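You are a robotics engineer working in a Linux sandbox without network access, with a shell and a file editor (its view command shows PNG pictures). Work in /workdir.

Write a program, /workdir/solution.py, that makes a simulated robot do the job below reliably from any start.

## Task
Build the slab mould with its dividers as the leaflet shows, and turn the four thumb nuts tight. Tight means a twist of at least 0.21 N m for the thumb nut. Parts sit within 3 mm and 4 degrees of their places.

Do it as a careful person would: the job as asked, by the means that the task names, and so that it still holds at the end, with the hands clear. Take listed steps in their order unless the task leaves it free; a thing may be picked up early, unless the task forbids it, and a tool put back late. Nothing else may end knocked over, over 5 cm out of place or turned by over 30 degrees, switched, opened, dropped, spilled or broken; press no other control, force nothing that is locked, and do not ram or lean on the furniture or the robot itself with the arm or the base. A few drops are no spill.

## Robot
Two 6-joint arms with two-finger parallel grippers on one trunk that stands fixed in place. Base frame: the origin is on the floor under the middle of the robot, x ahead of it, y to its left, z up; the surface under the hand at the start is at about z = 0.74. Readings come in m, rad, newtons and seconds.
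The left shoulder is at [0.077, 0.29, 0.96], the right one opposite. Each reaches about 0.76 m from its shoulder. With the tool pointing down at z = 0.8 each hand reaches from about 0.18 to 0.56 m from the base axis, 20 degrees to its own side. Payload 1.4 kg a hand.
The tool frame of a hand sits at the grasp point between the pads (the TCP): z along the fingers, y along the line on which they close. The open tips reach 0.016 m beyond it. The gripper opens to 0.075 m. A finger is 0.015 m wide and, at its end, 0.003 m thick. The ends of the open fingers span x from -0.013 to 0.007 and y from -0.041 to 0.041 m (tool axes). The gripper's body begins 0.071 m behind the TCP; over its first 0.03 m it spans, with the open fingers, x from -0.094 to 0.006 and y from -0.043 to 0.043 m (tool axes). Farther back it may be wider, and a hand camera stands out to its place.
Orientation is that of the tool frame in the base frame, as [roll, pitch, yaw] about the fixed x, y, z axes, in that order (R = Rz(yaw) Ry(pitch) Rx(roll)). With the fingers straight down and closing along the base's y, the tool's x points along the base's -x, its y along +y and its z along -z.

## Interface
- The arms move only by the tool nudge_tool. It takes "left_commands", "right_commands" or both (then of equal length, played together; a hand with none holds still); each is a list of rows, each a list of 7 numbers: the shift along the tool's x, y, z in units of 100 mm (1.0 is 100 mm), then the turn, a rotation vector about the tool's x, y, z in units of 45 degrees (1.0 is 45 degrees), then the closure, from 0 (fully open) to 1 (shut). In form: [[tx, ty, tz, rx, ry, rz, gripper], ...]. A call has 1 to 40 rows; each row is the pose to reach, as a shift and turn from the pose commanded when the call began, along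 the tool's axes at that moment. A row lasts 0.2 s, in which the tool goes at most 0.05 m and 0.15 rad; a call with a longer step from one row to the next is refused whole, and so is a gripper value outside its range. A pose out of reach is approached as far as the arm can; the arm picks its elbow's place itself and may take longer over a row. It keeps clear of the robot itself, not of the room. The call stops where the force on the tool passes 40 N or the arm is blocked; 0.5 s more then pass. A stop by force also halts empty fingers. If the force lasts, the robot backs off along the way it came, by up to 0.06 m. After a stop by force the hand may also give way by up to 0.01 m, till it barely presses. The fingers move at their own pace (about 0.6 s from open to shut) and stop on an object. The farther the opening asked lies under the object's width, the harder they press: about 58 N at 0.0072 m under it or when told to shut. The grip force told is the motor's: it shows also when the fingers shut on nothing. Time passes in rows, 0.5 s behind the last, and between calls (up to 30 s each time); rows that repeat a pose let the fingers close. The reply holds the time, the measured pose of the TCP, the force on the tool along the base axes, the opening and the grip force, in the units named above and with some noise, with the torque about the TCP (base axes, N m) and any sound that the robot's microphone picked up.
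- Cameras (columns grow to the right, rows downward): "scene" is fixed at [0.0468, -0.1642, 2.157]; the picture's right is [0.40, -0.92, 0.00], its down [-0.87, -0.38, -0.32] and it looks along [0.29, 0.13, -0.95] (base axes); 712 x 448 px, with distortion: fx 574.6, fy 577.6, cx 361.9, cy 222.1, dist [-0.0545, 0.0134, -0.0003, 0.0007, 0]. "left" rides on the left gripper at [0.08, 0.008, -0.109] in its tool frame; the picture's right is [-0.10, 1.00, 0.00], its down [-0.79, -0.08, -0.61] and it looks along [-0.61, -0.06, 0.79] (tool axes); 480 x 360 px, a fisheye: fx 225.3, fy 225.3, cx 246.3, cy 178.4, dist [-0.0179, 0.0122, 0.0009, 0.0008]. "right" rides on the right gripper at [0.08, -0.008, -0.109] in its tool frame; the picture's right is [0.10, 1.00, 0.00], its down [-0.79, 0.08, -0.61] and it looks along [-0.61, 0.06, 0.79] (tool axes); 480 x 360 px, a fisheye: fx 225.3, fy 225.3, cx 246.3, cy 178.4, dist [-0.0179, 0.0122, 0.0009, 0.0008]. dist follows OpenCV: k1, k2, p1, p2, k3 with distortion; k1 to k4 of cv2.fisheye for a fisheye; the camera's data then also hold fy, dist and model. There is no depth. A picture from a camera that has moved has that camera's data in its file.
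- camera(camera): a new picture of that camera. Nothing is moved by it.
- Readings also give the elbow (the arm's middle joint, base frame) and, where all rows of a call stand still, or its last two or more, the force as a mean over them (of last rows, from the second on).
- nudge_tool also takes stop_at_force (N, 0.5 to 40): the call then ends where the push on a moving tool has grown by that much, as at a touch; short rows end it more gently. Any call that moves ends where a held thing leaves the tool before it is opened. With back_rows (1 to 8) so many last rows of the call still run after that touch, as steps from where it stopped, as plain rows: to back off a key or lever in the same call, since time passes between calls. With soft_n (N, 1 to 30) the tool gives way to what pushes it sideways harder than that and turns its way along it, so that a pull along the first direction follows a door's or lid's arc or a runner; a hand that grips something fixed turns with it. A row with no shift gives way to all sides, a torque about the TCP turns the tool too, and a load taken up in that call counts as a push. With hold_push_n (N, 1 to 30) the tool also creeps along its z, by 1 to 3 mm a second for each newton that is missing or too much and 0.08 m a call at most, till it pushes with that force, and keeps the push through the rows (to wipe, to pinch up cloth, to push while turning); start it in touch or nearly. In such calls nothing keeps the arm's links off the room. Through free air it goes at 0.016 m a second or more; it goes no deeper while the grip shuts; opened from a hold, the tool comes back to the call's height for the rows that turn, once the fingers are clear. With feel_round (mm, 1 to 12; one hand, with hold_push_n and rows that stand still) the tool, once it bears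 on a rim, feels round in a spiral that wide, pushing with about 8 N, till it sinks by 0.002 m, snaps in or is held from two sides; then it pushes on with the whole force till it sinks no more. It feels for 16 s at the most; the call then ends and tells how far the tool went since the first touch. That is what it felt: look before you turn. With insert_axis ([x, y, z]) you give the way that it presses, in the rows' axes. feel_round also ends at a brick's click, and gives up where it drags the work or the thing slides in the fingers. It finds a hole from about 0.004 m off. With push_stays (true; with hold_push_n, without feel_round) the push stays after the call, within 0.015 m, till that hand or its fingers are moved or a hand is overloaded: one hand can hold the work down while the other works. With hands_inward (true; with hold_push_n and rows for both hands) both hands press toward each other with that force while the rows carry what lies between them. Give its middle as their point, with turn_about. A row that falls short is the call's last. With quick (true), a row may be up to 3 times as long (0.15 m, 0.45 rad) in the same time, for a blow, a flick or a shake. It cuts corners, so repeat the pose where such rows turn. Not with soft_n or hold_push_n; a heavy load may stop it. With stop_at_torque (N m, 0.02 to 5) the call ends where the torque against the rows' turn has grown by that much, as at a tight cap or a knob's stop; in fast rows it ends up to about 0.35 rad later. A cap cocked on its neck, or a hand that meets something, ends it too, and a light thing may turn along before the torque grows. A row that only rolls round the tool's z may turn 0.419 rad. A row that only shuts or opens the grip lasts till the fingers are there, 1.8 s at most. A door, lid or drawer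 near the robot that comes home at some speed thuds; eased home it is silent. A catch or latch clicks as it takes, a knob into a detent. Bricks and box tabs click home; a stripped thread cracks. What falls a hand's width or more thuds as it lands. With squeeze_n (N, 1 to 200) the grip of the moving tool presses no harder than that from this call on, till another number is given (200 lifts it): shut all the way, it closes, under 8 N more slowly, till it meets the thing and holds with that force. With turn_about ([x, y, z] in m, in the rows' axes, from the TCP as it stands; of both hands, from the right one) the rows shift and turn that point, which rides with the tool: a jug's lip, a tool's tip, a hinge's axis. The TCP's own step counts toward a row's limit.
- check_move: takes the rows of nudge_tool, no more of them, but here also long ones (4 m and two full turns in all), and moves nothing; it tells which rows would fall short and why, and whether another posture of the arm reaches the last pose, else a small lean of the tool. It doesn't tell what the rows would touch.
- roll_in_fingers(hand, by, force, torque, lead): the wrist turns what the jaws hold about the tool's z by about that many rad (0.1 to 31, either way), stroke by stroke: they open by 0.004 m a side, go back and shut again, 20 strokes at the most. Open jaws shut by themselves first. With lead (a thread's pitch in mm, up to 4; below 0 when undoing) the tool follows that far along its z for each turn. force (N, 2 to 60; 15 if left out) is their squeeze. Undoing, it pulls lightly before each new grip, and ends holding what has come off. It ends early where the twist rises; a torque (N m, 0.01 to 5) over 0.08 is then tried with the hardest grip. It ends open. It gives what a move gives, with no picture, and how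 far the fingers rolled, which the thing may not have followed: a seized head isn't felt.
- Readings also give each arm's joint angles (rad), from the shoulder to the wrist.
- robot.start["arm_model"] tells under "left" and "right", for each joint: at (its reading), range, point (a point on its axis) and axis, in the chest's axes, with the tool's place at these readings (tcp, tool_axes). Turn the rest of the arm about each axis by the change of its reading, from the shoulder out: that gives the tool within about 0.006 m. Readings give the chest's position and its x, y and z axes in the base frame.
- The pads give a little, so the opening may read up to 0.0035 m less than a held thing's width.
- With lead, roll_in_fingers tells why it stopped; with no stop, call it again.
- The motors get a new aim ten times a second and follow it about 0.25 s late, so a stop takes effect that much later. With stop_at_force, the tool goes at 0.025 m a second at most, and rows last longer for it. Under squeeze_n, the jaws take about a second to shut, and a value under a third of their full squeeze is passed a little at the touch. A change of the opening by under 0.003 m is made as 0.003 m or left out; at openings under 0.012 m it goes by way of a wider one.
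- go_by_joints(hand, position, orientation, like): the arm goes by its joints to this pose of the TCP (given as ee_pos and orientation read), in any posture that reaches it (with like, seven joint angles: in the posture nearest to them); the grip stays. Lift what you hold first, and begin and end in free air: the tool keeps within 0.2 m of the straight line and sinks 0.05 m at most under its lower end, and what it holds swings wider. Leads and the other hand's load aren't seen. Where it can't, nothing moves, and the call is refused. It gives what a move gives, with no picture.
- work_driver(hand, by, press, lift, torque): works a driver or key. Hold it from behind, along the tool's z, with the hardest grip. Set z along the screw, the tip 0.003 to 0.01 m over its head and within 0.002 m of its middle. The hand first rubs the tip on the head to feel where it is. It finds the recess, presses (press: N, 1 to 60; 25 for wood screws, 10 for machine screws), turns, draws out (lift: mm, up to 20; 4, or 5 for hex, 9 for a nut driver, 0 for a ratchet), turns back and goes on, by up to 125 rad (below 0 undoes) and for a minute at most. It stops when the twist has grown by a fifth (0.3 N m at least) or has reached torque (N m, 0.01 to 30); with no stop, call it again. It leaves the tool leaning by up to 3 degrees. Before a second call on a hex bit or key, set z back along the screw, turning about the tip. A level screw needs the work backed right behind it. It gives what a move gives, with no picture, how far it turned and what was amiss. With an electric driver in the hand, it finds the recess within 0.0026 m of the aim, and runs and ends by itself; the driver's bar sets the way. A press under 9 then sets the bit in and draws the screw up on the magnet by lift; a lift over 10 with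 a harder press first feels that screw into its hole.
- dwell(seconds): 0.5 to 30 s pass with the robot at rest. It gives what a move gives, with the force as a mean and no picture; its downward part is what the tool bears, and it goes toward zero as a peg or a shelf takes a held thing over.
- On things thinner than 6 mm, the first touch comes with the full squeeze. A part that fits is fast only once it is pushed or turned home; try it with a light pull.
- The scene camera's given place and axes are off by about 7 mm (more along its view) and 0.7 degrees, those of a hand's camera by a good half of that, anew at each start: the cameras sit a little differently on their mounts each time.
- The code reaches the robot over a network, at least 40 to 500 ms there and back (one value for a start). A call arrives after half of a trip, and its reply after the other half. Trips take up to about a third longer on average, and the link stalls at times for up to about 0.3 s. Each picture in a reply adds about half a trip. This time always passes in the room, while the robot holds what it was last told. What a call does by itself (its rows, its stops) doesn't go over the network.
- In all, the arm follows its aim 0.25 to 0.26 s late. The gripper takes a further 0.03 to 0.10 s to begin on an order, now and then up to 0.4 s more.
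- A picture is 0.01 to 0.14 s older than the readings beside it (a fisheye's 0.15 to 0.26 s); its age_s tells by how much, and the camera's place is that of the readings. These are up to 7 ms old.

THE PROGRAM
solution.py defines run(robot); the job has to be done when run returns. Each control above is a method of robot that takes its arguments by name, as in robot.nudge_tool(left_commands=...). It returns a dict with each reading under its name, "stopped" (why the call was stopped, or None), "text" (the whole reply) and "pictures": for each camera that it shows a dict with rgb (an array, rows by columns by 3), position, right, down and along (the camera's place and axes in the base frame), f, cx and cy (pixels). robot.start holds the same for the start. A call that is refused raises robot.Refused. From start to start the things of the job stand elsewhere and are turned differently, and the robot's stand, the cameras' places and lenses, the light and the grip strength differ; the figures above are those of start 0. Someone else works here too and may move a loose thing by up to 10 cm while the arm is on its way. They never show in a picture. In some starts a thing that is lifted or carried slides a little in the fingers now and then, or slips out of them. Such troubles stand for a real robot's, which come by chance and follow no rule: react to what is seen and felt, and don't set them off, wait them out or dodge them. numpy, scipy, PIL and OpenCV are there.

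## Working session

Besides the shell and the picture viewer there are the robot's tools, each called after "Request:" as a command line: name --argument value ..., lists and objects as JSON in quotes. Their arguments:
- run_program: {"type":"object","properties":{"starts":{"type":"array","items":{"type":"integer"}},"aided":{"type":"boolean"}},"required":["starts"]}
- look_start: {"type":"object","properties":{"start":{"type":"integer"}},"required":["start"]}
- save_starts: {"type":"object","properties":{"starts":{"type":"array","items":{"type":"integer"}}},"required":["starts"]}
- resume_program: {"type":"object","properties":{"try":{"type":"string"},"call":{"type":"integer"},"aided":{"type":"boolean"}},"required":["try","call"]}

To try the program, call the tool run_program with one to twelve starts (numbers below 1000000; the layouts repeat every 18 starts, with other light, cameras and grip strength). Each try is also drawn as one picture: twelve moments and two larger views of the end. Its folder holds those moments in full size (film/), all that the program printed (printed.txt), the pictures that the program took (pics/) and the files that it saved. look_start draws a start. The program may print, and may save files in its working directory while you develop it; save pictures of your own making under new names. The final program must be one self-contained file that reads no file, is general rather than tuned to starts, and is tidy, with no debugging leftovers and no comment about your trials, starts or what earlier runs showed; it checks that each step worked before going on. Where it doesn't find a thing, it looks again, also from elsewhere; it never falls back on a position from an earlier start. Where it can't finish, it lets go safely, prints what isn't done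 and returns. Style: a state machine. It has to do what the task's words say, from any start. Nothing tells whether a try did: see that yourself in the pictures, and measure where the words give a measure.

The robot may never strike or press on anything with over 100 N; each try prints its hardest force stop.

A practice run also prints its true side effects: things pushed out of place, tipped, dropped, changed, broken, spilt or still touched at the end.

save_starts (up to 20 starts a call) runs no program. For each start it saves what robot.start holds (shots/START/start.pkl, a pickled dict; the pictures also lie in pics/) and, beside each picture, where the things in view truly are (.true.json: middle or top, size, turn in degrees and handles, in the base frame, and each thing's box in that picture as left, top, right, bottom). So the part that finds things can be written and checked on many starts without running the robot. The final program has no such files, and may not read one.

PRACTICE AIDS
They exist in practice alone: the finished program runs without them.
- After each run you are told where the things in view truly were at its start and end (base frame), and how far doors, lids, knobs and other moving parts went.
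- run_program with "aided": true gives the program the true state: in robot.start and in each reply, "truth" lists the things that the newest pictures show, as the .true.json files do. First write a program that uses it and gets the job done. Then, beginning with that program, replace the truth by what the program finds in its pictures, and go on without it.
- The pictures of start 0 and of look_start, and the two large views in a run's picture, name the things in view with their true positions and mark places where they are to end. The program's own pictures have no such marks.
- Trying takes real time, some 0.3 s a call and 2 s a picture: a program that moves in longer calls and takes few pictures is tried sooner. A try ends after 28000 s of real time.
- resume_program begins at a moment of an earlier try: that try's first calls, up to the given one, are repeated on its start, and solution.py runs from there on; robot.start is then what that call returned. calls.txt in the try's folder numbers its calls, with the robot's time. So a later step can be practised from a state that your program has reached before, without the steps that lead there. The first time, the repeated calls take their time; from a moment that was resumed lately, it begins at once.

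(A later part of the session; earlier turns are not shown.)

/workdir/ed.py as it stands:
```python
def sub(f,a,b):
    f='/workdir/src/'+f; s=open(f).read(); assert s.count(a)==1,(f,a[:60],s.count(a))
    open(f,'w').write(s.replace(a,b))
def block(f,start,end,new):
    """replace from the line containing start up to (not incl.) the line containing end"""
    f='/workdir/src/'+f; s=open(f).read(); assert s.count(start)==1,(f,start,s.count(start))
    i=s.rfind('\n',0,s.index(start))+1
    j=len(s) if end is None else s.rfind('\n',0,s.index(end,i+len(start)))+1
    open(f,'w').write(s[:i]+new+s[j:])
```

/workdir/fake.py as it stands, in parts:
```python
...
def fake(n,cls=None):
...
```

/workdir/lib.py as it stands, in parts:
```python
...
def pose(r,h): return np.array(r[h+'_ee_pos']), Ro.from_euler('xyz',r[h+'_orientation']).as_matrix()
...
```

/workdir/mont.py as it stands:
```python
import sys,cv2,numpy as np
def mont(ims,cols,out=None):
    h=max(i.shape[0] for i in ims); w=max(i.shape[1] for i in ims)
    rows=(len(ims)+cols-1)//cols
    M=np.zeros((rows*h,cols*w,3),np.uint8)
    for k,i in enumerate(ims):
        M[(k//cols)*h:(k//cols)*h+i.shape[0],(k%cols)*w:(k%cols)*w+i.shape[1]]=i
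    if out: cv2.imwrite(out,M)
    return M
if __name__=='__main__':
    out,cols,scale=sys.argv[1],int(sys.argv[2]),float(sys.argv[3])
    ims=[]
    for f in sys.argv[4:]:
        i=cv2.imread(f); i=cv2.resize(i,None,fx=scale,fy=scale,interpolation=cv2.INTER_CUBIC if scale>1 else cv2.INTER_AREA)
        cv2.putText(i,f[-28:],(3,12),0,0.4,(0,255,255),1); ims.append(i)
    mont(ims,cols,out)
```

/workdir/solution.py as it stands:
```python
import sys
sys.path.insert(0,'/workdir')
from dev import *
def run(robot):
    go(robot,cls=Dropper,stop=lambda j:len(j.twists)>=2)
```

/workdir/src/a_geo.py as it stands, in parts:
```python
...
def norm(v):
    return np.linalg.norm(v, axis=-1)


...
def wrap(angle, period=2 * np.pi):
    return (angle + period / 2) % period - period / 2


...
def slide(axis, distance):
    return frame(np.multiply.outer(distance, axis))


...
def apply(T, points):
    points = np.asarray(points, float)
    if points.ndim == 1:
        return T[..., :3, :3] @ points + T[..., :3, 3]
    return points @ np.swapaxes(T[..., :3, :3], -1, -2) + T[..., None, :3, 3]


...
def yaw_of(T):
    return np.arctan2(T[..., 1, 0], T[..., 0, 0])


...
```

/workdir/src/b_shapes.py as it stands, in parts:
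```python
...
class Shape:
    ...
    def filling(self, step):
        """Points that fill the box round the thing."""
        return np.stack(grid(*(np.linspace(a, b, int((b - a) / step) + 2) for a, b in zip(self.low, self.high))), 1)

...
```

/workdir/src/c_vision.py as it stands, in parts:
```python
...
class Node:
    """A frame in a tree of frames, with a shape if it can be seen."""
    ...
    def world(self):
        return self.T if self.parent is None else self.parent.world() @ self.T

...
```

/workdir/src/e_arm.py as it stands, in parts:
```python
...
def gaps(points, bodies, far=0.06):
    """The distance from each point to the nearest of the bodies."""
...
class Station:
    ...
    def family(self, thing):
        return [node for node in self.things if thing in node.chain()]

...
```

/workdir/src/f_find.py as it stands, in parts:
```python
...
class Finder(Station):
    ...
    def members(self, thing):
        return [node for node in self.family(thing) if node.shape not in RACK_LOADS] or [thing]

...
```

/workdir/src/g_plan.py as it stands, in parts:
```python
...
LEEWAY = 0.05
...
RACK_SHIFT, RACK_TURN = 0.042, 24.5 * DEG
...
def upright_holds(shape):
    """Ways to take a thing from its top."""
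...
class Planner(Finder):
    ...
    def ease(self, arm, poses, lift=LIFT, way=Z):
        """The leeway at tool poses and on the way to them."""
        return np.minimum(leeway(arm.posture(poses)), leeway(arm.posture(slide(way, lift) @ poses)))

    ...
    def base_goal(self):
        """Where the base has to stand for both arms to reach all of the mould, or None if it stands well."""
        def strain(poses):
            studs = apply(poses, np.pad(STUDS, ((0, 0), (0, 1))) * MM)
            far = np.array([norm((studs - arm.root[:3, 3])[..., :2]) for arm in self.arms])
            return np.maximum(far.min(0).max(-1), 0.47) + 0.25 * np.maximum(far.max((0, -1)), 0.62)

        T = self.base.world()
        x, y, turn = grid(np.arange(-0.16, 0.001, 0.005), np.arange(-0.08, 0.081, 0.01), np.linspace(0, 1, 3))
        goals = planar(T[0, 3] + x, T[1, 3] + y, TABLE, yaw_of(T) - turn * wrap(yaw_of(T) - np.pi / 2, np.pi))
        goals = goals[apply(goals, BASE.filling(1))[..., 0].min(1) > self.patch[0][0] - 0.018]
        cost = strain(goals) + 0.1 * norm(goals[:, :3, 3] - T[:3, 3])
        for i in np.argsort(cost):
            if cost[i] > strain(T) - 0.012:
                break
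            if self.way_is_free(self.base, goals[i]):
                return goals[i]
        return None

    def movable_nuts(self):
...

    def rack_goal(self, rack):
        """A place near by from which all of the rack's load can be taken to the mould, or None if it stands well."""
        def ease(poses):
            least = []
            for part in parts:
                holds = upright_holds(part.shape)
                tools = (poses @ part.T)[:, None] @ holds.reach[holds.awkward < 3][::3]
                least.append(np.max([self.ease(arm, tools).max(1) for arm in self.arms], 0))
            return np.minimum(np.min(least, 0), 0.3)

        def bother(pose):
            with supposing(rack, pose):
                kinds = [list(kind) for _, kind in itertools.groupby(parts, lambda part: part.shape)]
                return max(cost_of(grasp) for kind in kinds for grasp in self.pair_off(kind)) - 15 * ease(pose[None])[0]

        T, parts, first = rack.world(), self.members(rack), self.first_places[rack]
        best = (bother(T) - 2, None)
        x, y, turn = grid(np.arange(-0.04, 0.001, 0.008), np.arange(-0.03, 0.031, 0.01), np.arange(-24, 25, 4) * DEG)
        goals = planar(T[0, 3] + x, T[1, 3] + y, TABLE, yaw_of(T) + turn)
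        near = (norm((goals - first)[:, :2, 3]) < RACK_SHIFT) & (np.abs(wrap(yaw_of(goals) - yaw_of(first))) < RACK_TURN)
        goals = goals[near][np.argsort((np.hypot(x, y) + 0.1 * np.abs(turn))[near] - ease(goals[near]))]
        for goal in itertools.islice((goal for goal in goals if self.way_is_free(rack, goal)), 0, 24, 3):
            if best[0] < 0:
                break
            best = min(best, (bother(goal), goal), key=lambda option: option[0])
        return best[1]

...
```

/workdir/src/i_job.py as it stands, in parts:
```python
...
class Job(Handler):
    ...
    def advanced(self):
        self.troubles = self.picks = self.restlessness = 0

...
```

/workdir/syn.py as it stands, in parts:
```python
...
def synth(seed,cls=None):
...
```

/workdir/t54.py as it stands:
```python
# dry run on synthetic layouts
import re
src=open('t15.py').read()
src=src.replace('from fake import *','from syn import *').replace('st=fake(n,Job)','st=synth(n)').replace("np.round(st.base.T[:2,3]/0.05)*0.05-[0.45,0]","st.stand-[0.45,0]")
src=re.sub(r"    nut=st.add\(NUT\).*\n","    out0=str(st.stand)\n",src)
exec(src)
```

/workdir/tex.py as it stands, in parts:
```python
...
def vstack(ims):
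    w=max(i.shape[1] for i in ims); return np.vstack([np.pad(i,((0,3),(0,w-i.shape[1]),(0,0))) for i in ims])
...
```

```bash
cd /workdir; cat t15.py fake.py stub.py; cat dev.py
```

```text
# offline dry run of the planner on true layouts
from fake import *
LOG[0]=open('/dev/null','w')
def dry(n):
    st=fake(n,Job); st.first_places={t:t.world() for t in st.things}
    c=np.vstack([apply(t.world(),t.shape.filling(1)) for t in st.things])[:,:2]; st.patch=c.min(0),c.max(0)
    x,y=max((t.T[0,3],t.T[1,3]) for t in st.things if t.shape is BAR)
    st.obstacles=FURNITURE+[Node(frame((x+0.028,y,TABLE),(0,12*DEG,0)),shape=Shape('leaflet',boxes=[(0,99,-225,225,0,330)]))]
    ox,oy=np.round(st.base.T[:2,3]/0.05)*0.05-[0.45,0]
    for cx,cy,a,b,h in ((326,-465,72,44,28),(454,-467,100,72,28),(558,-469,45,20,70)):
        st.obstacles.append(Node(planar(cx*MM+ox,cy*MM+oy,TABLE,0),shape=Shape('clutter',boxes=[(-a/2-5,a/2+5,-b/2-5,b/2+5,0,h)])))
    rng=np.random.default_rng(n+int(os.environ.get('SEED',0)))
    nut=st.add(NUT); far=float(os.environ.get('FAR',0)); sp=st.spots(nut,0.01); sp=sp[(sp[:,0,3]>x-0.1 if far else sp[:,0,3]<0.45)&(sp[:,0,3]<x+0.02)&(sp[:,2,3]<0.745)]; nut.T=sp[rng.integers(len(sp))] if n!=4 or 'SEED' in os.environ else planar(0.675,-0.06,TABLE,0); out0=f'nut@{nut.T[:2,3].round(2)}'
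    for a in st.arms:
        a.errors[1]=rng.normal(0,1.7*DEG,6); a.errors[0]=rng.normal(0,sigma(2,0.3)); a.q=st.home(a); a.aim=forward(a.root,a.q)[6]; a.T=a.frames(a.q)[6]
    st.to_arrange=[st.base]+[t for t in st.things if t.shape in RACK_LOADS]
    out=[out0]; ims=[paint(canvas(),sorted(st.things,key=lambda t:t.world()[2,3]))]; slow=0
    def drag(thing,grasps,goal):
        out.append(f'drag {thing.shape.name} {((goal-thing.T)[:2,3]/MM).round()} {wrap(yaw_of(goal)-yaw_of(thing.T))/DEG:.0f} c{max(g.cost for g in grasps):.0f}'); thing.T=goal
    st.drag=drag; state='choose'
    try:
      for k in range(140):
        t0=time.time()
        if state in('choose','arrange','plan'):
            if state=='plan' and not st.loose(st.due()): out.append('(no more '+st.due().name+')'); break
            state=getattr(st,state)()
            if not st.to_arrange and len(ims)==1: ims.append(paint(canvas(),sorted(st.things,key=lambda t:t.world()[2,3])))
        elif state=='pick':
            g=st.grasp; lean=norm(twist(inv(g.hold)@g.reach)[3:])/DEG
            direct=st.spot is None and abs(g.place[2,3]-g.thing.world()[2,3]-0.06)>1e-4
            if not direct or g.cost>3.5: out.append(f"{'stage ' if st.spot is not None else '' if direct else 'HANDOVER '}{g.thing.shape.name[:5]} {g.cost:.1f}"+(f' lean{lean:.0f}' if lean>1 else ''))
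            if st.spot is None and not direct: g=g._replace(place=st.seat_poses(g.thing.shape)[0])
            g.thing.parent,g.thing.T=(None,g.place) if st.spot is not None else (st.base,inv(st.base.world())@g.place); state='choose'; st.spot=None
        elif state=='fetch':
            b=st.part; a,sw,o=st.goal; out.append(f'hook {b.shape.name[:5]} {a.hand[0]} {wrap(yaw_of(o)-yaw_of(b.T))/DEG:.0f} p{180-tilt_of(sw[0])/DEG:.0f}'); b.T=o; out[-1]+=f' @{o[:2,3].round(3)}'; ims.append(paint(canvas(),sorted(st.things,key=lambda t:t.world()[2,3]))); st.goal=None; state='choose'
        elif state=='screw':
            nut=st.slack_nuts()[0]; a,s=st.choose_strokes(nut); st.twists[nut]=1
            out.append(f'{len(s)*5}/{180-tilt_of(s[0])/DEG:.0f}'); state='choose'
        else: break
        slow=max(slow,time.time()-t0)
    except Trouble as e: out.append(f'TROUBLE {e}')
    print(n,f'[{slow:.0f}s]',state,' | '.join(out),flush=True); cv2.imwrite(f'v/dry{n}.png',mont(ims,3))
for n in map(int,sys.argv[1:]): dry(n)
from dev import *
from lay import true_things,canvas,paint,px
class FakeRobot:
    def __init__(s,n): s.start=pickle.load(open(f'/workdir/shots/{n}/start.pkl','rb'))
def fake(n,cls=None):
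    st=(cls or Handler)(FakeRobot(n)); th=true_things(n)
    st.base=[t for t in th if t.shape is BASE][0]
    for rack,loads in RACK_LOADS.items():
        parts=[t for t in th if t.shape in [s for s,_ in loads]]
        c=np.mean([t.T[:3,3] for t in parts],0); yaw=yaw_of(parts[0].T)
        if len(parts)<4: print('rack incomplete',n)
        r=Node(planar(c[0],c[1],TABLE,yaw),None,rack); th.append(r)
        for t in parts: t.attach(r)
    st.things=th
    for a in st.arms: a.q=st.home(a); a.aim=forward(a.root,a.q)[6]; a.T=a.frames(a.q)[6]
    return st
import sys
sys.path.insert(0,'/workdir')
from dev import *
def run(robot):
    go(robot)
import glob,pickle,json,sys,os,time
import numpy as np, cv2
np.set_printoptions(linewidth=200,suppress=True)
LOG=[sys.stdout]; SHOW=[False]; CALLS=[0]
def note(*a): print(f'[{CALLS[0]}]',*a,file=LOG[0],flush=True)
def show(views,fit):
    if not SHOW[0]: return
    for n,T in zip(fit.free,fit.after): n.T=T
    os.makedirs('fits',exist_ok=True); k=len(glob.glob(f'fits/{CALLS[0]:04d}*'))
    cv2.imwrite(f'fits/{CALLS[0]:04d}_{k}.jpg',mont([draw(v,fit,scale=1.5) for v in views],len(views)),[1,88])
    for n,T in zip(fit.free,fit.before): n.T=T
for _f in sorted(glob.glob('/workdir/src/*.py')):
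    exec(compile(open(_f).read(),_f,'exec'),globals())
from mont import mont
def draw(view,fit=None,bodies=None,scale=2,gamma=0.7):
    im=(np.clip(view.picture.rgb/1.3,0,1)**gamma*255)[...,::-1].astype('u1').copy()
    im[view.hidden>0.5]=(im[view.hidden>0.5]*np.array([1.25,0.95,0.85])).clip(0,255).astype('u1')
    im=cv2.resize(im,None,fx=scale,fy=scale,interpolation=cv2.INTER_CUBIC)
    def dot(p,c): cv2.circle(im,tuple(np.round(((p+0.5)*scale-0.5)*8).astype(int).tolist()),5,c,-1,cv2.LINE_AA,3)
    if fit is not None:
        for m in fit.marks:
            if m.view is not view or not len(m.points): continue
            for p,ok,b in zip(view.pixels(apply(m.body.world(),m.points)),m.agree(),m.border):
                dot(p,((0,255,0) if b else (255,255,0)) if ok else ((0,0,255) if b else (255,0,255)))
    elif bodies:
        for b in bodies:
            for p in visible_edges(view,b,bodies)[1]: dot(p,(0,0,255))
    return im
class Tap:
    """counts and records calls"""
    def __init__(s,robot,record=True): s.r=robot; s.start=robot.start; s.Refused=robot.Refused; s.record=record; s.t0=time.time(); s.f=open('replies.pkl','wb'); pickle.dump(('start',{},dict(robot.start)),s.f)
    def __getattr__(s,name):
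        def call(**kw):
            r=getattr(s.r,name)(**kw); CALLS[0]+=1; pickle.dump((name,kw,dict(r)),s.f); s.f.flush()
            if name!='camera' and (r.get('stopped') or 'out of reach' in r['text'] or 'sound' in r['text'] or 'heard' in r['text']): note(name,r['text'][:260].replace('\n',' | '),'...',r['text'][-200:].replace('\n',' | '))
            return r
        return call
def records(run):
    f=open(f'/workdir/runs/{run}/replies.pkl','rb'); out=[]
    while True:
        try: out.append(pickle.load(f))
        except EOFError: return out
class Replay:
    class Refused(Exception): pass
    def __init__(s,run,first=0): s.rec=records(run); s.start=s.rec[0][2]; s.i=first; CALLS[0]=first
    def __getattr__(s,name):
        def call(**kw):
            s.i+=1; CALLS[0]+=1
            if s.i>=len(s.rec) or s.rec[s.i][0]!=name: raise EOFError(f'replay diverged at {s.i}: {name}')
            return s.rec[s.i][2]
        return call

def save_state(job,tag=''):
    r,job.robot=job.robot,None; rep=job.reply; job.reply={k:v for k,v in dict(rep).items() if k!='pictures'}
    os.makedirs('state',exist_ok=True)
    with open(f'state/{CALLS[0]:04d}.pkl','wb') as f: _P(f).dump(job)
    job.robot=r; job.reply=rep; note('==',tag,'t',rep.get('t'))
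_SH={k:v for k,v in list(globals().items()) if isinstance(v,Shape)}
class _P(pickle.Pickler):
    def persistent_id(s,o):
        if isinstance(o,Shape):
            for k,v in _SH.items():
                if v is o: return k
class _U(pickle.Unpickler):
    def persistent_load(s,k): return _SH[k]
def load_state(run,call,robot=None):
    job=_U(open(f'/workdir/runs/{run}/state/{call:04d}.pkl','rb')).load(); CALLS[0]=call
    job.robot=robot
    return job

SAVE=[False]; STOP=[None]
def checkpoint(job):
    if SAVE[0]: save_state(job,job.state)
    if STOP[0] and STOP[0](job): raise KeyboardInterrupt
def go(robot,resume=None,stop=None,prep=None,cls=None):
    """dev entry: resume=(run,call)"""
    LOG[0]=open('log.txt','w'); SHOW[0]=True; SAVE[0]=True; STOP[0]=stop
    if resume: job=load_state(*resume); job.robot=Tap(robot)
    else: job=(cls or Job)(Tap(robot))
    if prep: prep(job)
    try: job.work()
    except KeyboardInterrupt: pass
    return job
def blocker(job,arm,q,openings,ignore=(),laden=False,shy=False):
    """(room, limb, body) of the tightest pair"""
    q=np.atleast_2d(q); frames=arm.frames(q); out=[]
    near=np.vstack([finger_points(s,min(openings),max(openings),4) for s in (-1,1)])
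    groups=[('fingers',apply(frames[:,6],near),np.interp(-near[:,2],(0,0.07),(0.0004,0.004)))]+[(sh.name,apply(frames[:,l],c),0.006) for (l,sh,_),(_,c) in zip(LIMBS,LIMB_POINTS)]
    if laden and arm.held: groups.append(('load',apply(frames[:,6],apply(arm.held.T,arm.held.shape.filling(0.012))),0))
    o=job.other(arm)
    for name,p,m in groups:
        for b in job.things+job.obstacles+(o.standing(o.q) if shy else []):
            if b is not arm.held and b not in ignore: out.append((round(float((gaps(p,[b])-m).min())*1e3,1),name,b.shape.name))
    return min(out)

class Dropper(Job):
    """dev: lets parts fall now and then, to practise the recovery"""
    chance=0.25; plan_drop=None; last=None; drops=0
    def pick_up(s,g):
        s.plan_drop=None
        if not hasattr(s,'dice'): s.dice=np.random.default_rng(int(abs(s.base.T[0,3])*1e7)+s.__dict__.get('salt',0))
        if g.thing is not s.last and s.dice.random()<s.chance: s.plan_drop=(s.dice.choice(['rise','carry','carry']),s.dice.uniform(0.3,1))
        s.last=g.thing
        return super().pick_up(g)
    def send(s,aims,**o):
        arm=s.holder()
        if s.plan_drop and arm in aims and len(aims[arm])>3 and not o and (s.plan_drop[0]=='rise' or s.state!='pick'):
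            k=max(2,int(len(aims[arm])*s.plan_drop[1])); s.plan_drop=None
            super().send({arm:aims[arm][:k]}); part=arm.held; arm.held=None
            note('DROPPING',part.shape.name,part.world()[:3,3].round(3)); s.drops+=1
            s.grip([arm],arm.span+0.012); s.send({arm:np.array([arm.aim]*3)}); s.grip([arm],0); arm.held=part
            return super().send({arm:np.array([arm.aim]*1)})
        return super().send(aims,**o)
```

```bash
cd /workdir; cp stub.py solution.py; cp -r src src_bak_0555; export OMP_NUM_THREADS=1 OPENBLAS_NUM_THREADS=1; (python3 t54.py 101 113 &  python3 t54.py 120 132; wait) 2>&1 | cut -c1-700; python3 - <<'E'
import cv2,numpy as np
ims=[cv2.imread(f'/workdir/v/dry{n}.png') for n in (101,113,120,132)]
print([i.shape for i in ims])
w=max(i.shape[1] for i in ims)
ims=[np.pad(i,((0,0),(0,w-i.shape[1]),(0,0))) for i in ims]
im=np.vstack(ims); s=1400/im.shape[0]
cv2.imwrite('/workdir/v/a.png',cv2.resize(im,None,fx=s,fy=s,interpolation=cv2.INTER_AREA))
E
```

```text
101 [3s] plan [0.55 0.1 ] | stage thumb 0.9 | stage thumb 0.5 | stage thumb 0.7 | stage thumb 0.5 | drag base [-115.  -50.] -2 c1 | end w 4.2 lean16 | stage end w 6.4 lean32 | side  4.2 | TROUBLE no hand can take the long divider
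120 [6s] plan [0.55 0.1 ] | stage thumb 0.4 | stage thumb 1.1 | stage thumb 1.4 | drag base [-130.  -50.] 1 c1 | drag rack [ 0. 10.] 12 c0 | end w 5.3 lean16 | stage end w 8.1 lean40 | side  3.6 | long  5.8 | TROUBLE no hand can take the long divider
132 [3s] plan [ 0.55 -0.1 ] | stage thumb 0.4 | stage thumb 0.8 | stage thumb 0.8 | stage thumb 1.0 | drag base [-120.  -60.] 0 c1 | stage end w 6.6 lean32 | stage end w 8.9 lean8 | long  3.9 | TROUBLE no hand can take the long divider
113 [5s] plan [0.55 0.1 ] | stage thumb 0.6 | stage thumb 0.7 | stage thumb 0.9 | drag base [-115.  -70.] 4 c1 | drag rack [ 0. 10.] 24 c1 | end w 4.9 lean16 | stage end w 8.4 lean40 | side  4.1 | HANDOVER long  8.6 | TROUBLE no hand can take the long divider
[(412, 1584, 3), (412, 1584, 3), (412, 1584, 3), (412, 1584, 3)]
```

View /workdir/v/a.png

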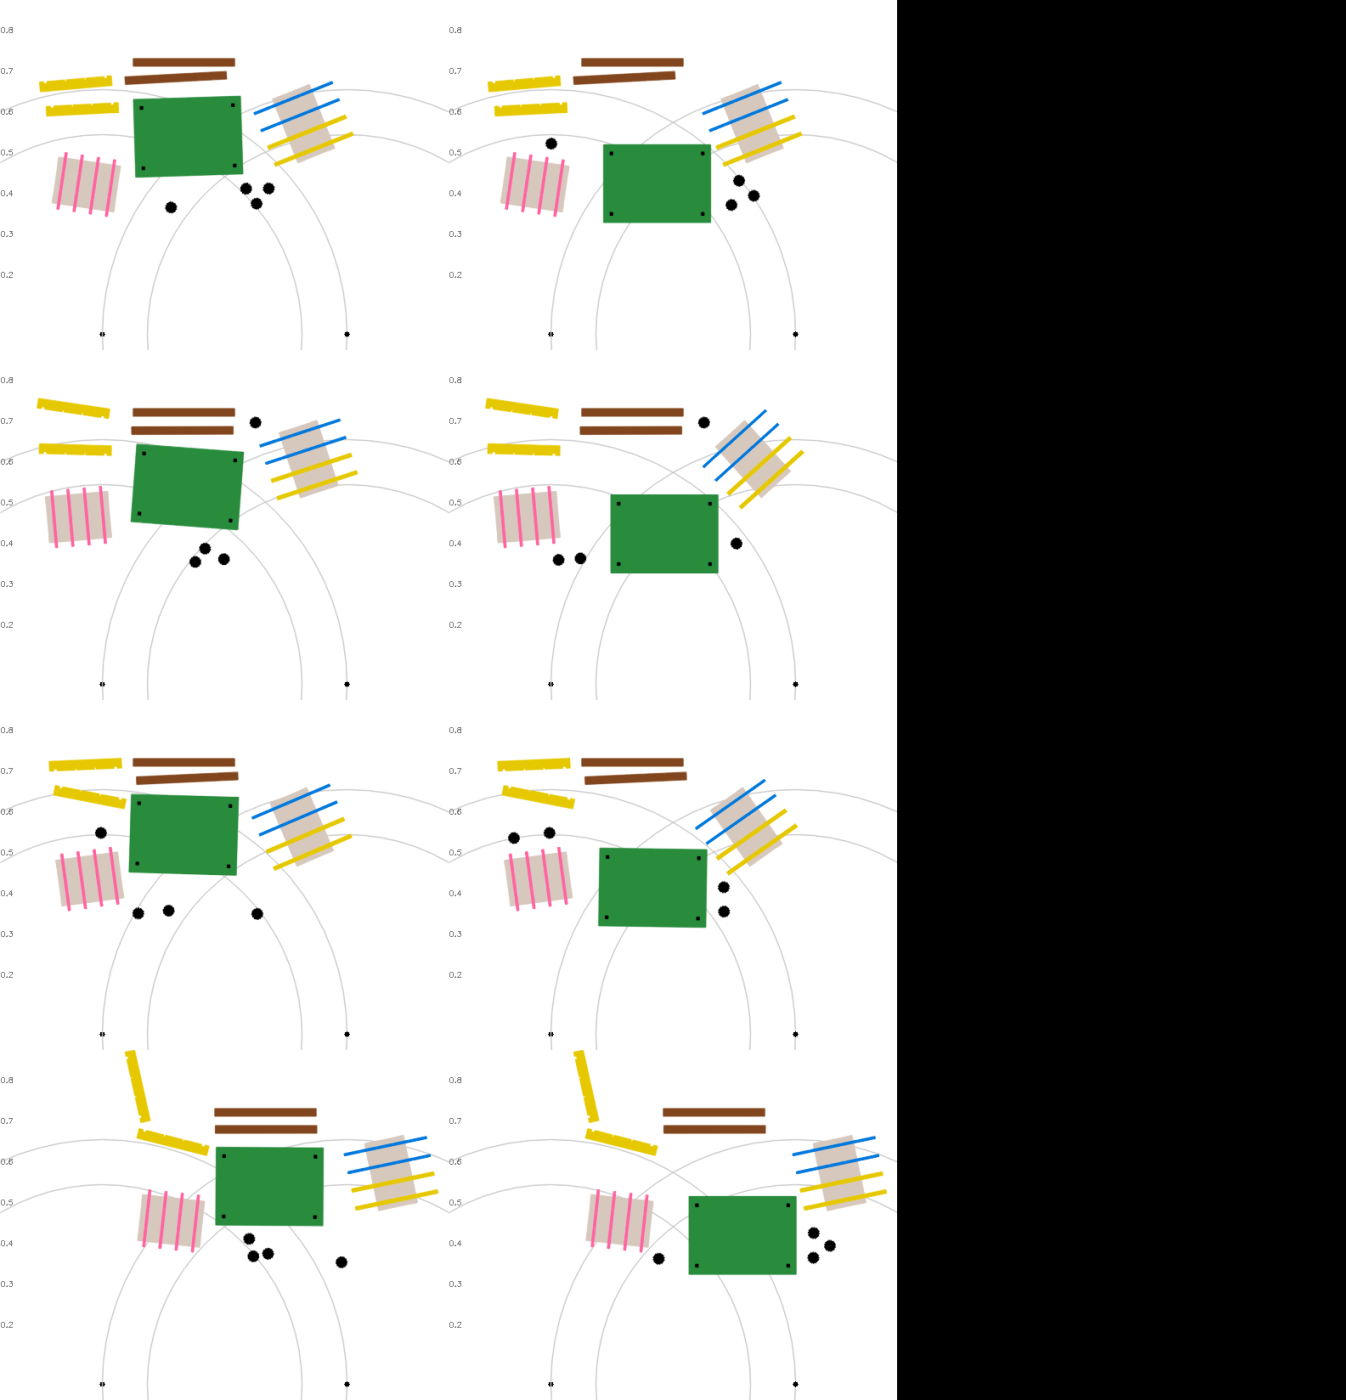

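```bash
cd /workdir; python3 - <<'E'
s=open('t15.py').read()
s=s.replace("""            state=getattr(st,state)()
            if not st""","""            try: state=getattr(st,state)()
            except Trouble as e:
                out.append(f'trouble {e}'); st.missing=[]; st.troubles+=1; st.restlessness=0.5*(st.troubles-1); state='choose'; st.goal=None
                if st.troubles>4: raise
            if not st""")
s=s.replace("state='choose'; st.spot=None\n","state='choose'; st.spot=None\n            if g.thing.parent: st.advanced()\n")
open('t15.py','w').write(s)
E
export OMP_NUM_THREADS=1 OPENBLAS_NUM_THREADS=1; (python3 t54.py 101 113 &  python3 t54.py 120 132; wait) 2>&1 | cut -c1-900; cat dry.sh; bash dry.sh 2>&1 | cut -c1-330
```

```text
120 [6s] choose [0.55 0.1 ] | stage thumb 0.4 | stage thumb 1.1 | stage thumb 1.4 | drag base [-130.  -50.] 1 c1 | drag rack [ 0. 10.] 12 c0 | end w 5.3 lean16 | stage end w 8.1 lean40 | side  3.6 | long  5.8 | trouble no hand can take the long divider | trouble no hand can take the long divider | trouble no hand can take the long divider | trouble no hand can take the long divider | trouble no hand can take the long divider | TROUBLE no hand can take the long divider
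101 [6s] choose [0.55 0.1 ] | stage thumb 0.9 | stage thumb 0.5 | stage thumb 0.7 | stage thumb 0.5 | drag base [-115.  -50.] -2 c1 | end w 4.2 lean16 | stage end w 6.4 lean32 | side  4.2 | trouble no hand can take the long divider | trouble no hand can take the long divider | trouble no hand can take the long divider | trouble no hand can take the long divider | trouble no hand can take the long divider | TROUBLE no hand can take the long divider
132 [3s] choose [ 0.55 -0.1 ] | stage thumb 0.4 | stage thumb 0.8 | stage thumb 0.8 | stage thumb 1.0 | drag base [-120.  -60.] 0 c1 | stage end w 6.6 lean32 | stage end w 8.9 lean8 | long  3.9 | trouble no hand can take the long divider | trouble no hand can take the long divider | trouble no hand can take the long divider | trouble no hand can take the long divider | trouble no hand can take the long divider | TROUBLE no hand can take the long divider
113 [11s] choose [0.55 0.1 ] | stage thumb 0.6 | stage thumb 0.7 | stage thumb 0.9 | drag base [-115.  -70.] 4 c1 | drag rack [ 0. 10.] 24 c1 | end w 4.9 lean16 | stage end w 8.4 lean40 | side  4.1 | HANDOVER long  8.6 | trouble no hand can take the long divider | trouble no hand can take the long divider | trouble no hand can take the long divider | trouble no hand can take the long divider | trouble no hand can take the long divider | TROUBLE no hand can take the long divider
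export OMP_NUM_THREADS=1 OPENBLAS_NUM_THREADS=1; (python3 t15.py 0 1 2 3 4 5 6 7 8 > v/d0.txt 2>&1 & python3 t15.py 9 10 11 12 13 14 15 16 17 > v/d1.txt 2>&1; wait); tail -n 12 v/d0.txt v/d1.txt
==> v/d0.txt <==
0 [4s] withdraw nut@[ 0.26 -0.36] | drag base [-45.  -0.] 0 c0 | stage end w 1.3 | hook clamp r -14 p20 @[ 0.564 -0.004] | hook clamp r -20 p35 @[0.59  0.007] | 240/0 | 230/8 | 240/0 | 235/8
1 [3s] withdraw nut@[ 0.37 -0.11] | stage thumb 0.6 | stage thumb 0.8 | stage thumb 0.7 | drag base [-125.   20.] 0 c1 | drag rack [-16.   0.] 16 c0 | stage end w 7.0 | hook clamp r -26 p35 @[ 0.632 -0.087] | hook clamp r -38 p45 @[ 0.66  -0.077] | clamp 4.0 | 245/0 | 230/8 | 245/0 | 130/24
2 [3s] withdraw nut@[ 0.38 -0.31] | stage thumb 0.5 | drag base [-80.  -0.] 0 c0 | drag rack [-16.  10.] 0 c0 | long  3.8 | hook clamp l 14 p25 @[0.595 0.073] | hook clamp l -26 p50 @[ 0.626 -0.001] | clamp 4.2 | 230/8 | 240/0 | 230/8 | 240/0
3 [3s] withdraw nut@[ 0.36 -0.47] | stage thumb 0.4 | stage thumb 0.7 | drag base [-115.   20.] 1 c0 | end w 4.1 lean16 | stage end w 6.5 lean24 | hook clamp r -20 p25 @[ 0.593 -0.116] | hook clamp r -32 p35 @[ 0.62  -0.083] | 240/0 | 245/0 | 235/8 | 240/0
4 [3s] withdraw nut@[ 0.68 -0.06] | stage thumb 0.6 | stage thumb 0.4 | stage thumb 1.0 | drag base [-85.  30.] 1 c0 | stage end w 6.9 | hook clamp r 14 p25 @[ 0.646 -0.35 ] | stage thumb 6.8 | hook clamp r -38 p50 @[ 0.66  -0.027] | clamp 4.4 | 230/8 | 240/0 | 110/16 | 240/0
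5 [3s] withdraw nut@[ 0.4  -0.19] | stage thumb 0.6 | stage thumb 0.5 | drag base [-105.  -30.] -6 c1 | drag rack [-24. -10.] -16 c1 | stage end w 8.3 lean40 | side  3.7 | long  3.8 | hook clamp l 26 p45 @[0.64  0.052] | clamp 4.5 | hook clamp l 32 p50 @[0.67  0.083] | clamp 5.2 | 245/0 | 240/0 | 100/24 | 230/8
6 [7s] withdraw nut@[0.28 0.07] | stage thumb 0.4 | stage thumb 0.4 | drag base [-55.  -0.] -1 c0 | end w 3.7 | hook clamp r -14 p15 @[ 0.557 -0.067] | hook clamp l -20 p45 @[ 0.59  -0.043] | 240/0 | 235/8 | 245/0 | 235/8
7 [3s] withdraw nut@[ 0.39 -0.13] | stage thumb 0.8 | stage thumb 0.7 | stage thumb 0.6 | drag base [-80. -30.] 1 c0 | end w 5.4 lean16 | hook clamp l 14 p25 @[0.604 0.066] | hook clamp l 26 p35 @[0.63  0.039] | clamp 3.8 | 240/0 | 235/8 | 245/0 | 235/8
8 [3s] withdraw nut@[ 0.39 -0.22] | stage thumb 1.0 | stage thumb 0.7 | stage thumb 0.4 | drag base [-110.   30.] -3 c1 | drag rack [0. 0.] 16 c0 | stage end w 1.8 | stage end w 9.7 lean16 | hook clamp r -26 p35 @[ 0.638 -0.105] | hook clamp r -32 p50 @[ 0.67  -0.083] | clamp 5.1 | 245/0 | 235/8 | 240/0 | 80/24

==> v/d1.txt <==
9 [3s] withdraw nut@[ 0.35 -0.17] | stage thumb 0.6 | stage thumb 0.7 | stage thumb 0.5 | stage thumb 0.8 | drag base [-110.   10.] 6 c0 | drag rack [-8.  0.] -4 c0 | end w 6.7 lean16 | hook clamp l -20 p50 @[ 0.592 -0.043] | hook clamp r -26 p40 @[ 0.63  -0.039] | clamp 3.9 | 235/0 | 245/0 | 230/8 | 240/0
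10 [3s] withdraw nut@[ 0.36 -0.25] | stage thumb 0.7 | stage thumb 0.8 | drag base [-80.  10.] 0 c0 | stage end w 3.4 | stage thumb 2.3 | hook clamp r -20 p30 @[ 0.6   -0.046] | hook clamp r -26 p35 @[ 0.63  -0.039] | clamp 3.8 | 245/0 | 230/8 | 245/0 | 230/8
11 [5s] withdraw nut@[0.29 0.03] | stage thumb 1.0 | drag base [-30. -30.] 1 c0 | end w 4.0 lean16 | hook clamp l 14 p20 @[0.578 0.108] | 240/0 | 245/0 | 230/8 | 240/0
12 [3s] withdraw nut@[ 0.34 -0.44] | stage thumb 0.6 | stage thumb 0.5 | stage thumb 0.9 | drag base [-110.   40.] 0 c1 | stage end w 6.8 lean32 | hook clamp r -26 p25 @[ 0.59  -0.094] | hook clamp r -32 p35 @[ 0.62  -0.083] | 240/0 | 245/0 | 240/0 | 130/16
13 [4s] withdraw nut@[ 0.29 -0.11] | drag base [-40.  -0.] -1 c0 | clamp 5.7 | hook clamp l 20 p35 @[ 0.59  -0.007] | 240/0 | 245/0 | 230/8 | 235/8
14 [3s] withdraw nut@[ 0.37 -0.36] | stage thumb 0.8 | stage thumb 1.1 | drag base [-80.  10.] 0 c0 | drag rack [0. 0.] 8 c0 | end w 6.6 lean16 | long  3.5 | hook clamp r -20 p30 @[ 0.594 -0.046] | hook clamp r -26 p35 @[ 0.63  -0.039] | clamp 3.9 | 245/0 | 230/8 | 240/0 | 230/8
15 [3s] withdraw nut@[ 0.43 -0.41] | stage thumb 1.1 | drag base [-85.  20.] 0 c1 | stage thumb 0.5 | stage thumb 0.4 | stage thumb 0.8 | drag rack [-24.   0.] 12 c0 | end w 5.7 lean24 | stage end w 7.1 lean32 | hook clamp r -20 p35 @[ 0.632 -0.112] | clamp 3.8 | hook clamp r -32 p45 @[ 0.67  -0.083] | clamp 4.7 | 230/8 | 240/0 
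16 [3s] withdraw nut@[ 0.34 -0.24] | stage thumb 0.5 | stage thumb 0.5 | stage thumb 0.7 | drag base [-110.  -40.] 0 c1 | drag rack [-8.  0.] 8 c0 | stage end w 5.6 lean24 | long  3.6 | hook clamp r -20 p25 @[ 0.601 -0.109] | hook clamp r -32 p35 @[ 0.62  -0.083] | 245/0 | 240/0 | 240/0 | 235/8
17 [3s] withdraw nut@[ 0.39 -0.2 ] | stage thumb 0.6 | stage thumb 0.5 | stage thumb 1.3 | drag base [-115.   -0.] -1 c1 | stage thumb 0.4 | drag rack [0. 0.] 12 c0 | stage end w 7.2 lean32 | long  4.8 | hook clamp r -26 p40 @[ 0.632 -0.039] | clamp 3.6 | hook clamp r -38 p40 @[ 0.649 -0.088] | 240/0 | 235/8 | 240/0 | 130/24
```

```bash
cd /workdir; python3 - <<'E'
from ed import *
sub('g_plan.py','''        cost = strain(goals) + 0.1 * norm(goals[:, :3, 3] - T[:3, 3])
        for i in np.argsort(cost):
            if cost[i] > strain(T) - 0.012:
''','''        cost = strain(goals) + 0.1 * norm(goals[:, :3, 3] - T[:3, 3])
        for rack in self.things:
            if rack.shape in RACK_LOADS and self.load_ease(rack, rack.T[None])[0] < LEEWAY:
                drawn = [Node(slide(X, -RACK_SHIFT) @ node.world(), shape=node.shape) for node in self.family(rack)]
                cost += np.maximum(0.016 - gaps(apply(goals, BASE.filling(0.015)), drawn).min(1), 0) * 2
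        for i in np.argsort(cost):
            if cost[i] > strain(T) - 0.012:
''')
block('g_plan.py','    def rack_goal(self, rack):','        def bother(pose):','''    def load_ease(self, rack, poses):
        """The leeway in reaching for the farthest part of the rack, at each of its poses."""
        least = [np.full(len(poses), 0.3)]
        for part in self.members(rack):
            holds = upright_holds(part.shape)
            tools = (poses @ part.T)[:, None] @ holds.reach[holds.awkward < 3][::3]
            least.append(np.max([self.ease(arm, tools).max(1) for arm in self.arms], 0))
        return np.min(least, 0)

    def rack_goal(self, rack):
        """A place near by from which all of the rack's load can be taken to the mould, or None if it stands well."""
''')
sub('g_plan.py','- 15 * ease(pose[None])[0]','- 15 * self.load_ease(rack, pose[None])[0]')
sub('g_plan.py','[near] - ease(goals[near]))]','[near] - self.load_ease(rack, goals[near]))]')
E
sed -n '/def base_goal/,/def choose_handles/p' src/g_plan.py
cat > t55.py <<'E'
from syn import *
LOG[0]=open('/dev/null','w')
for n in list(range(18))+[101,113,120,132]+list(range(102,112)):
    st=fake(n,Job) if n<18 else synth(n)
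    r=[t for t in st.things if t.shape is LONG_RACK][0]
    print(n,r.T[:2,3].round(3),round(wrap(yaw_of(r.T)-np.pi/2,np.pi)/DEG),st.load_ease(r,np.array([r.T,slide(X,-0.04)@r.T])).round(2))
E
export OMP_NUM_THREADS=1 OPENBLAS_NUM_THREADS=1; python3 t55.py;  (python3 t54.py 101 113 &  python3 t54.py 120 132; wait) 2>&1 | cut -c1-600
```

```text
    def base_goal(self):
        """Where the base has to stand for both arms to reach all of the mould, or None if it stands well."""
        def strain(poses):
            studs = apply(poses, np.pad(STUDS, ((0, 0), (0, 1))) * MM)
            far = np.array([norm((studs - arm.root[:3, 3])[..., :2]) for arm in self.arms])
            return np.maximum(far.min(0).max(-1), 0.47) + 0.25 * np.maximum(far.max((0, -1)), 0.62)

        T = self.base.world()
        x, y, turn = grid(np.arange(-0.16, 0.001, 0.005), np.arange(-0.08, 0.081, 0.01), np.linspace(0, 1, 3))
        goals = planar(T[0, 3] + x, T[1, 3] + y, TABLE, yaw_of(T) - turn * wrap(yaw_of(T) - np.pi / 2, np.pi))
        goals = goals[apply(goals, BASE.filling(1))[..., 0].min(1) > self.patch[0][0] - 0.018]
        cost = strain(goals) + 0.1 * norm(goals[:, :3, 3] - T[:3, 3])
        for rack in self.things:
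            if rack.shape in RACK_LOADS and self.load_ease(rack, rack.T[None])[0] < LEEWAY:
                drawn = [Node(slide(X, -RACK_SHIFT) @ node.world(), shape=node.shape) for node in self.family(rack)]
                cost += np.maximum(0.016 - gaps(apply(goals, BASE.filling(0.015)), drawn).min(1), 0) * 2
        for i in np.argsort(cost):
            if cost[i] > strain(T) - 0.012:
                break
            if self.way_is_free(self.base, goals[i]):
                return goals[i]
        return None

    def movable_nuts(self):
        return [nut for nut in self.loose(NUT) if nut not in self.left_lying and self.restlessness < 3]

    def way_is_free(self, thing, goal):
        """Whether the thing can slide to the goal without meeting anything that cannot be put aside."""
        room = self.clearance(thing, between(thing.world(), goal, np.linspace(0, 1, 7)), self.movable_nuts())
        return room.min() > min(room[0] - 0.002, 0.012) and room[-1] > 0.014

    def load_ease(self, rack, poses):
        """The leeway in reaching for the farthest part of the rack, at each of its poses."""
        least = [np.full(len(poses), 0.3)]
        for part in self.members(rack):
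            holds = upright_holds(part.shape)
            tools = (poses @ part.T)[:, None] @ holds.reach[holds.awkward < 3][::3]
            least.append(np.max([self.ease(arm, tools).max(1) for arm in self.arms], 0))
        return np.min(least, 0)

    def rack_goal(self, rack):
        """A place near by from which all of the rack's load can be taken to the mould, or None if it stands well."""
        def bother(pose):
            with supposing(rack, pose):
                kinds = [list(kind) for _, kind in itertools.groupby(parts, lambda part: part.shape)]
                return max(cost_of(grasp) for kind in kinds for grasp in self.pair_off(kind)) - 15 * self.load_ease(rack, pose[None])[0]

        T, parts, first = rack.world(), self.members(rack), self.first_places[rack]
        best = (bother(T) - 2, None)
        x, y, turn = grid(np.arange(-0.04, 0.001, 0.008), np.arange(-0.03, 0.031, 0.01), np.arange(-24, 25, 4) * DEG)
        goals = planar(T[0, 3] + x, T[1, 3] + y, TABLE, yaw_of(T) + turn)
        near = (norm((goals - first)[:, :2, 3]) < RACK_SHIFT) & (np.abs(wrap(yaw_of(goals) - yaw_of(first))) < RACK_TURN)
        goals = goals[near][np.argsort((np.hypot(x, y) + 0.1 * np.abs(turn))[near] - self.load_ease(rack, goals[near]))]
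        for goal in itertools.islice((goal for goal in goals if self.way_is_free(rack, goal)), 0, 24, 3):
            if best[0] < 0:
                break
            best = min(best, (bother(goal), goal), key=lambda option: option[0])
        return best[1]

    def choose_handles(self, thing, goal):
0 [ 0.5   -0.276] 21 [0.3 0.3]
1 [ 0.536 -0.4  ] -4 [-0.25  0.15]
2 [ 0.58  -0.292] -32 [0.2 0.3]
3 [ 0.501 -0.388] 25 [0.3 0.3]
4 [ 0.471 -0.353] 21 [0.3 0.3]
5 [ 0.574 -0.183] -2 [-0.48 -0.06]
6 [ 0.369 -0.346] 7 [0.3 0.3]
7 [ 0.509 -0.249] -10 [0.3 0.3]
8 [ 0.52  -0.398] -5 [-0.1  0.3]
9 [ 0.542 -0.339] -25 [0.11 0.3 ]
10 [ 0.495 -0.306] 4 [0.21 0.3 ]
11 [ 0.388 -0.199] -1 [0.3 0.3]
12 [ 0.484 -0.378] -1 [0.3 0.3]
13 [ 0.418 -0.299] 3 [0.3 0.3]
14 [ 0.556 -0.332] 20 [0.1 0.3]
15 [ 0.544 -0.404] -2 [-0.28  0.12]
16 [ 0.556 -0.391] 12 [-0.02  0.3 ]
17 [ 0.568 -0.33 ] 16 [-0.15  0.24]
101 [ 0.578 -0.193] 22 [-0.58 -0.23]
113 [ 0.613 -0.206] 18 [-1.04 -0.62]
120 [ 0.57  -0.189] 23 [-0.45 -0.1 ]
132 [ 0.579 -0.408] 12 [-0.22  0.18]
102 [ 0.549 -0.202] 7 [-0.42 -0.02]
103 [ 0.496 -0.351] -9 [0.16 0.3 ]
104 [ 0.431 -0.383] -3 [0.3 0.3]
105 [ 0.496 -0.183] -15 [0.3 0.3]
106 [ 0.422 -0.373] -4 [0.3 0.3]
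107 [ 0.57 -0.4 ] 24 [0.3 0.3]
108 [ 0.496 -0.304] -4 [0.2 0.3]
109 [ 0.546 -0.335] -30 [0.27 0.3 ]
110 [ 0.466 -0.359] -5 [0.3 0.3]
111 [ 0.457 -0.391] 15 [0.3 0.3]
120 [7s] withdraw [0.55 0.1 ] | stage thumb 0.4 | stage thumb 1.1 | stage thumb 1.4 | drag base [-130.  -40.] 2 c1 | drag rack [-8. 10.] 24 c0 | end w 5.3 lean16 | stage end w 8.4 lean40 | long  5.8 | hook clamp l 32 p35 @[0.631 0.072] | hook clamp l 38 p45 @[0.66  0.077] | clamp 4.0 | 240/0 | 235/8 | 135/24 | 240/0
101 [8s] withdraw [0.55 0.1 ] | stage thumb 0.9 | stage thumb 0.5 | stage thumb 0.7 | drag base [-115.  -30.] -2 c1 | stage thumb 0.4 | drag rack [-8. 10.] 24 c1 | end w 4.1 lean16 | stage end w 6.5 lean32 | side  3.6 | long  7.2 | hook clamp l 32 p35 @[0.632 0.1  ] | hook clamp l 38 p45 @[0.66  0.077] | clamp 3.9 | 240/0 | 230/8 | 120/24 | 245/0
132 [3s] withdraw [ 0.55 -0.1 ] | stage thumb 0.4 | stage thumb 0.8 | stage thumb 0.8 | stage thumb 1.0 | drag base [-120.  -50.] 0 c1 | drag rack [ 0. 20.] 16 c1 | stage end w 6.6 lean32 | stage end w 8.9 lean8 | long  3.8 | hook clamp r -26 p35 @[ 0.638 -0.09 ] | hook clamp r -38 p45 @[ 0.66  -0.077] | clamp 4.1 | 245/0 | 230/8 | 135/24 | 240/0
113 [12s] choose [0.55 0.1 ] | stage thumb 0.7 | stage thumb 0.7 | stage thumb 0.9 | drag base [-115.  -60.] 4 c1 | stage thumb 0.5 | drag rack [-16.  20.] 24 c1 | end w 4.9 lean16 | stage end w 8.4 lean40 | side  3.7 | long  6.4 | trouble no hand can take the long divider | trouble no hand can take the long divider | trouble no hand can take the long divider | trouble no hand can take the long divider | trouble no hand can take the long divider | TROUBLE no hand can take the long divider
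```

```bash
cd /workdir; cp v/d0.txt v/d0_old.txt; cp v/d1.txt v/d1_old.txt; bash dry.sh >/dev/null 2>&1; diff <(cat v/d0_old.txt v/d1_old.txt | sed 's/\[[0-9]*s\]//') <(cat v/d0.txt v/d1.txt| sed 's/\[[0-9]*s\]//') | cut -c1-330; export OMP_NUM_THREADS=1 OPENBLAS_NUM_THREADS=1; (python3 t54.py $(seq 150 169) > v/s0.txt 2>&1 &  python3 t54.py $(seq 170 189) > v/s1.txt 2>&1; wait) ; cat v/s0.txt v/s1.txt | grep -c withdraw;  cat v/s0.txt v/s1.txt | grep -i -e trouble -e handover -e Error | cut -c1-500
```

```text
17c17
< 16  withdraw nut@[ 0.34 -0.24] | stage thumb 0.5 | stage thumb 0.5 | stage thumb 0.7 | drag base [-110.  -40.] 0 c1 | drag rack [-8.  0.] 8 c0 | stage end w 5.6 lean24 | long  3.6 | hook clamp r -20 p25 @[ 0.601 -0.109] | hook clamp r -32 p35 @[ 0.62  -0.083] | 245/0 | 240/0 | 240/0 | 235/8
---
> 16  withdraw nut@[ 0.34 -0.24] | stage thumb 0.5 | stage thumb 0.5 | stage thumb 0.7 | drag base [-110.  -30.] 0 c1 | drag rack [-8.  0.] 8 c0 | stage end w 6.5 lean24 | long  3.6 | hook clamp r -20 p25 @[ 0.601 -0.109] | hook clamp r -32 p35 @[ 0.62  -0.083] | 245/0 | 240/0 | 240/0 | 120/16
Still running in the background as job /tmp/bash_jobs.1000/772fc7ce2cf4 (pid 10451).
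```

```bash
tail -n +5 /tmp/bash_jobs.1000/772fc7ce2cf4/stdout
```

```text
38
154 [5s] choose [0.55 0.1 ] | stage thumb 0.6 | stage thumb 0.5 | stage thumb 0.6 | drag base [-120.  -50.] 1 c1 | drag rack [-32.  10.] 24 c1 | end w 4.2 lean8 | trouble no hand can take the end wall | trouble no hand can take the end wall | trouble no hand can take the end wall | trouble no hand can take the end wall | trouble no hand can take the end wall | TROUBLE no hand can take the end wall
180 [19s] choose [ 0.55 -0.05] | stage thumb 0.9 | stage thumb 1.1 | drag base [-75.  20.] 0 c0 | drag rack [0. 0.] -24 c0 | stage end w 2.1 | stage end w 7.0 lean16 | side  3.8 | long  3.5 | hook clamp r -20 p30 @[ 0.638 -0.049] | clamp 3.6 | hook clamp r -26 p50 @[ 0.68  -0.039] | hook clamp l 20 p50 @[ 0.643 -0.028] | hook clamp l 14 p35 @[ 0.616 -0.029] | trouble no hand can take the clamp bar | trouble no hand can take the clamp bar | trouble no hand can take the clamp bar | trouble no hand
```

```bash
cd /workdir; python3 - <<'E'
import cv2,numpy as np
ims=[cv2.imread(f'/workdir/v/dry{n}.png') for n in (154,180)]
print([i.shape for i in ims])
im=np.vstack(ims)
cv2.imwrite('/workdir/v/a.png',im)
E
```

```text
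[(412, 1584, 3), (824, 1584, 3)]
```

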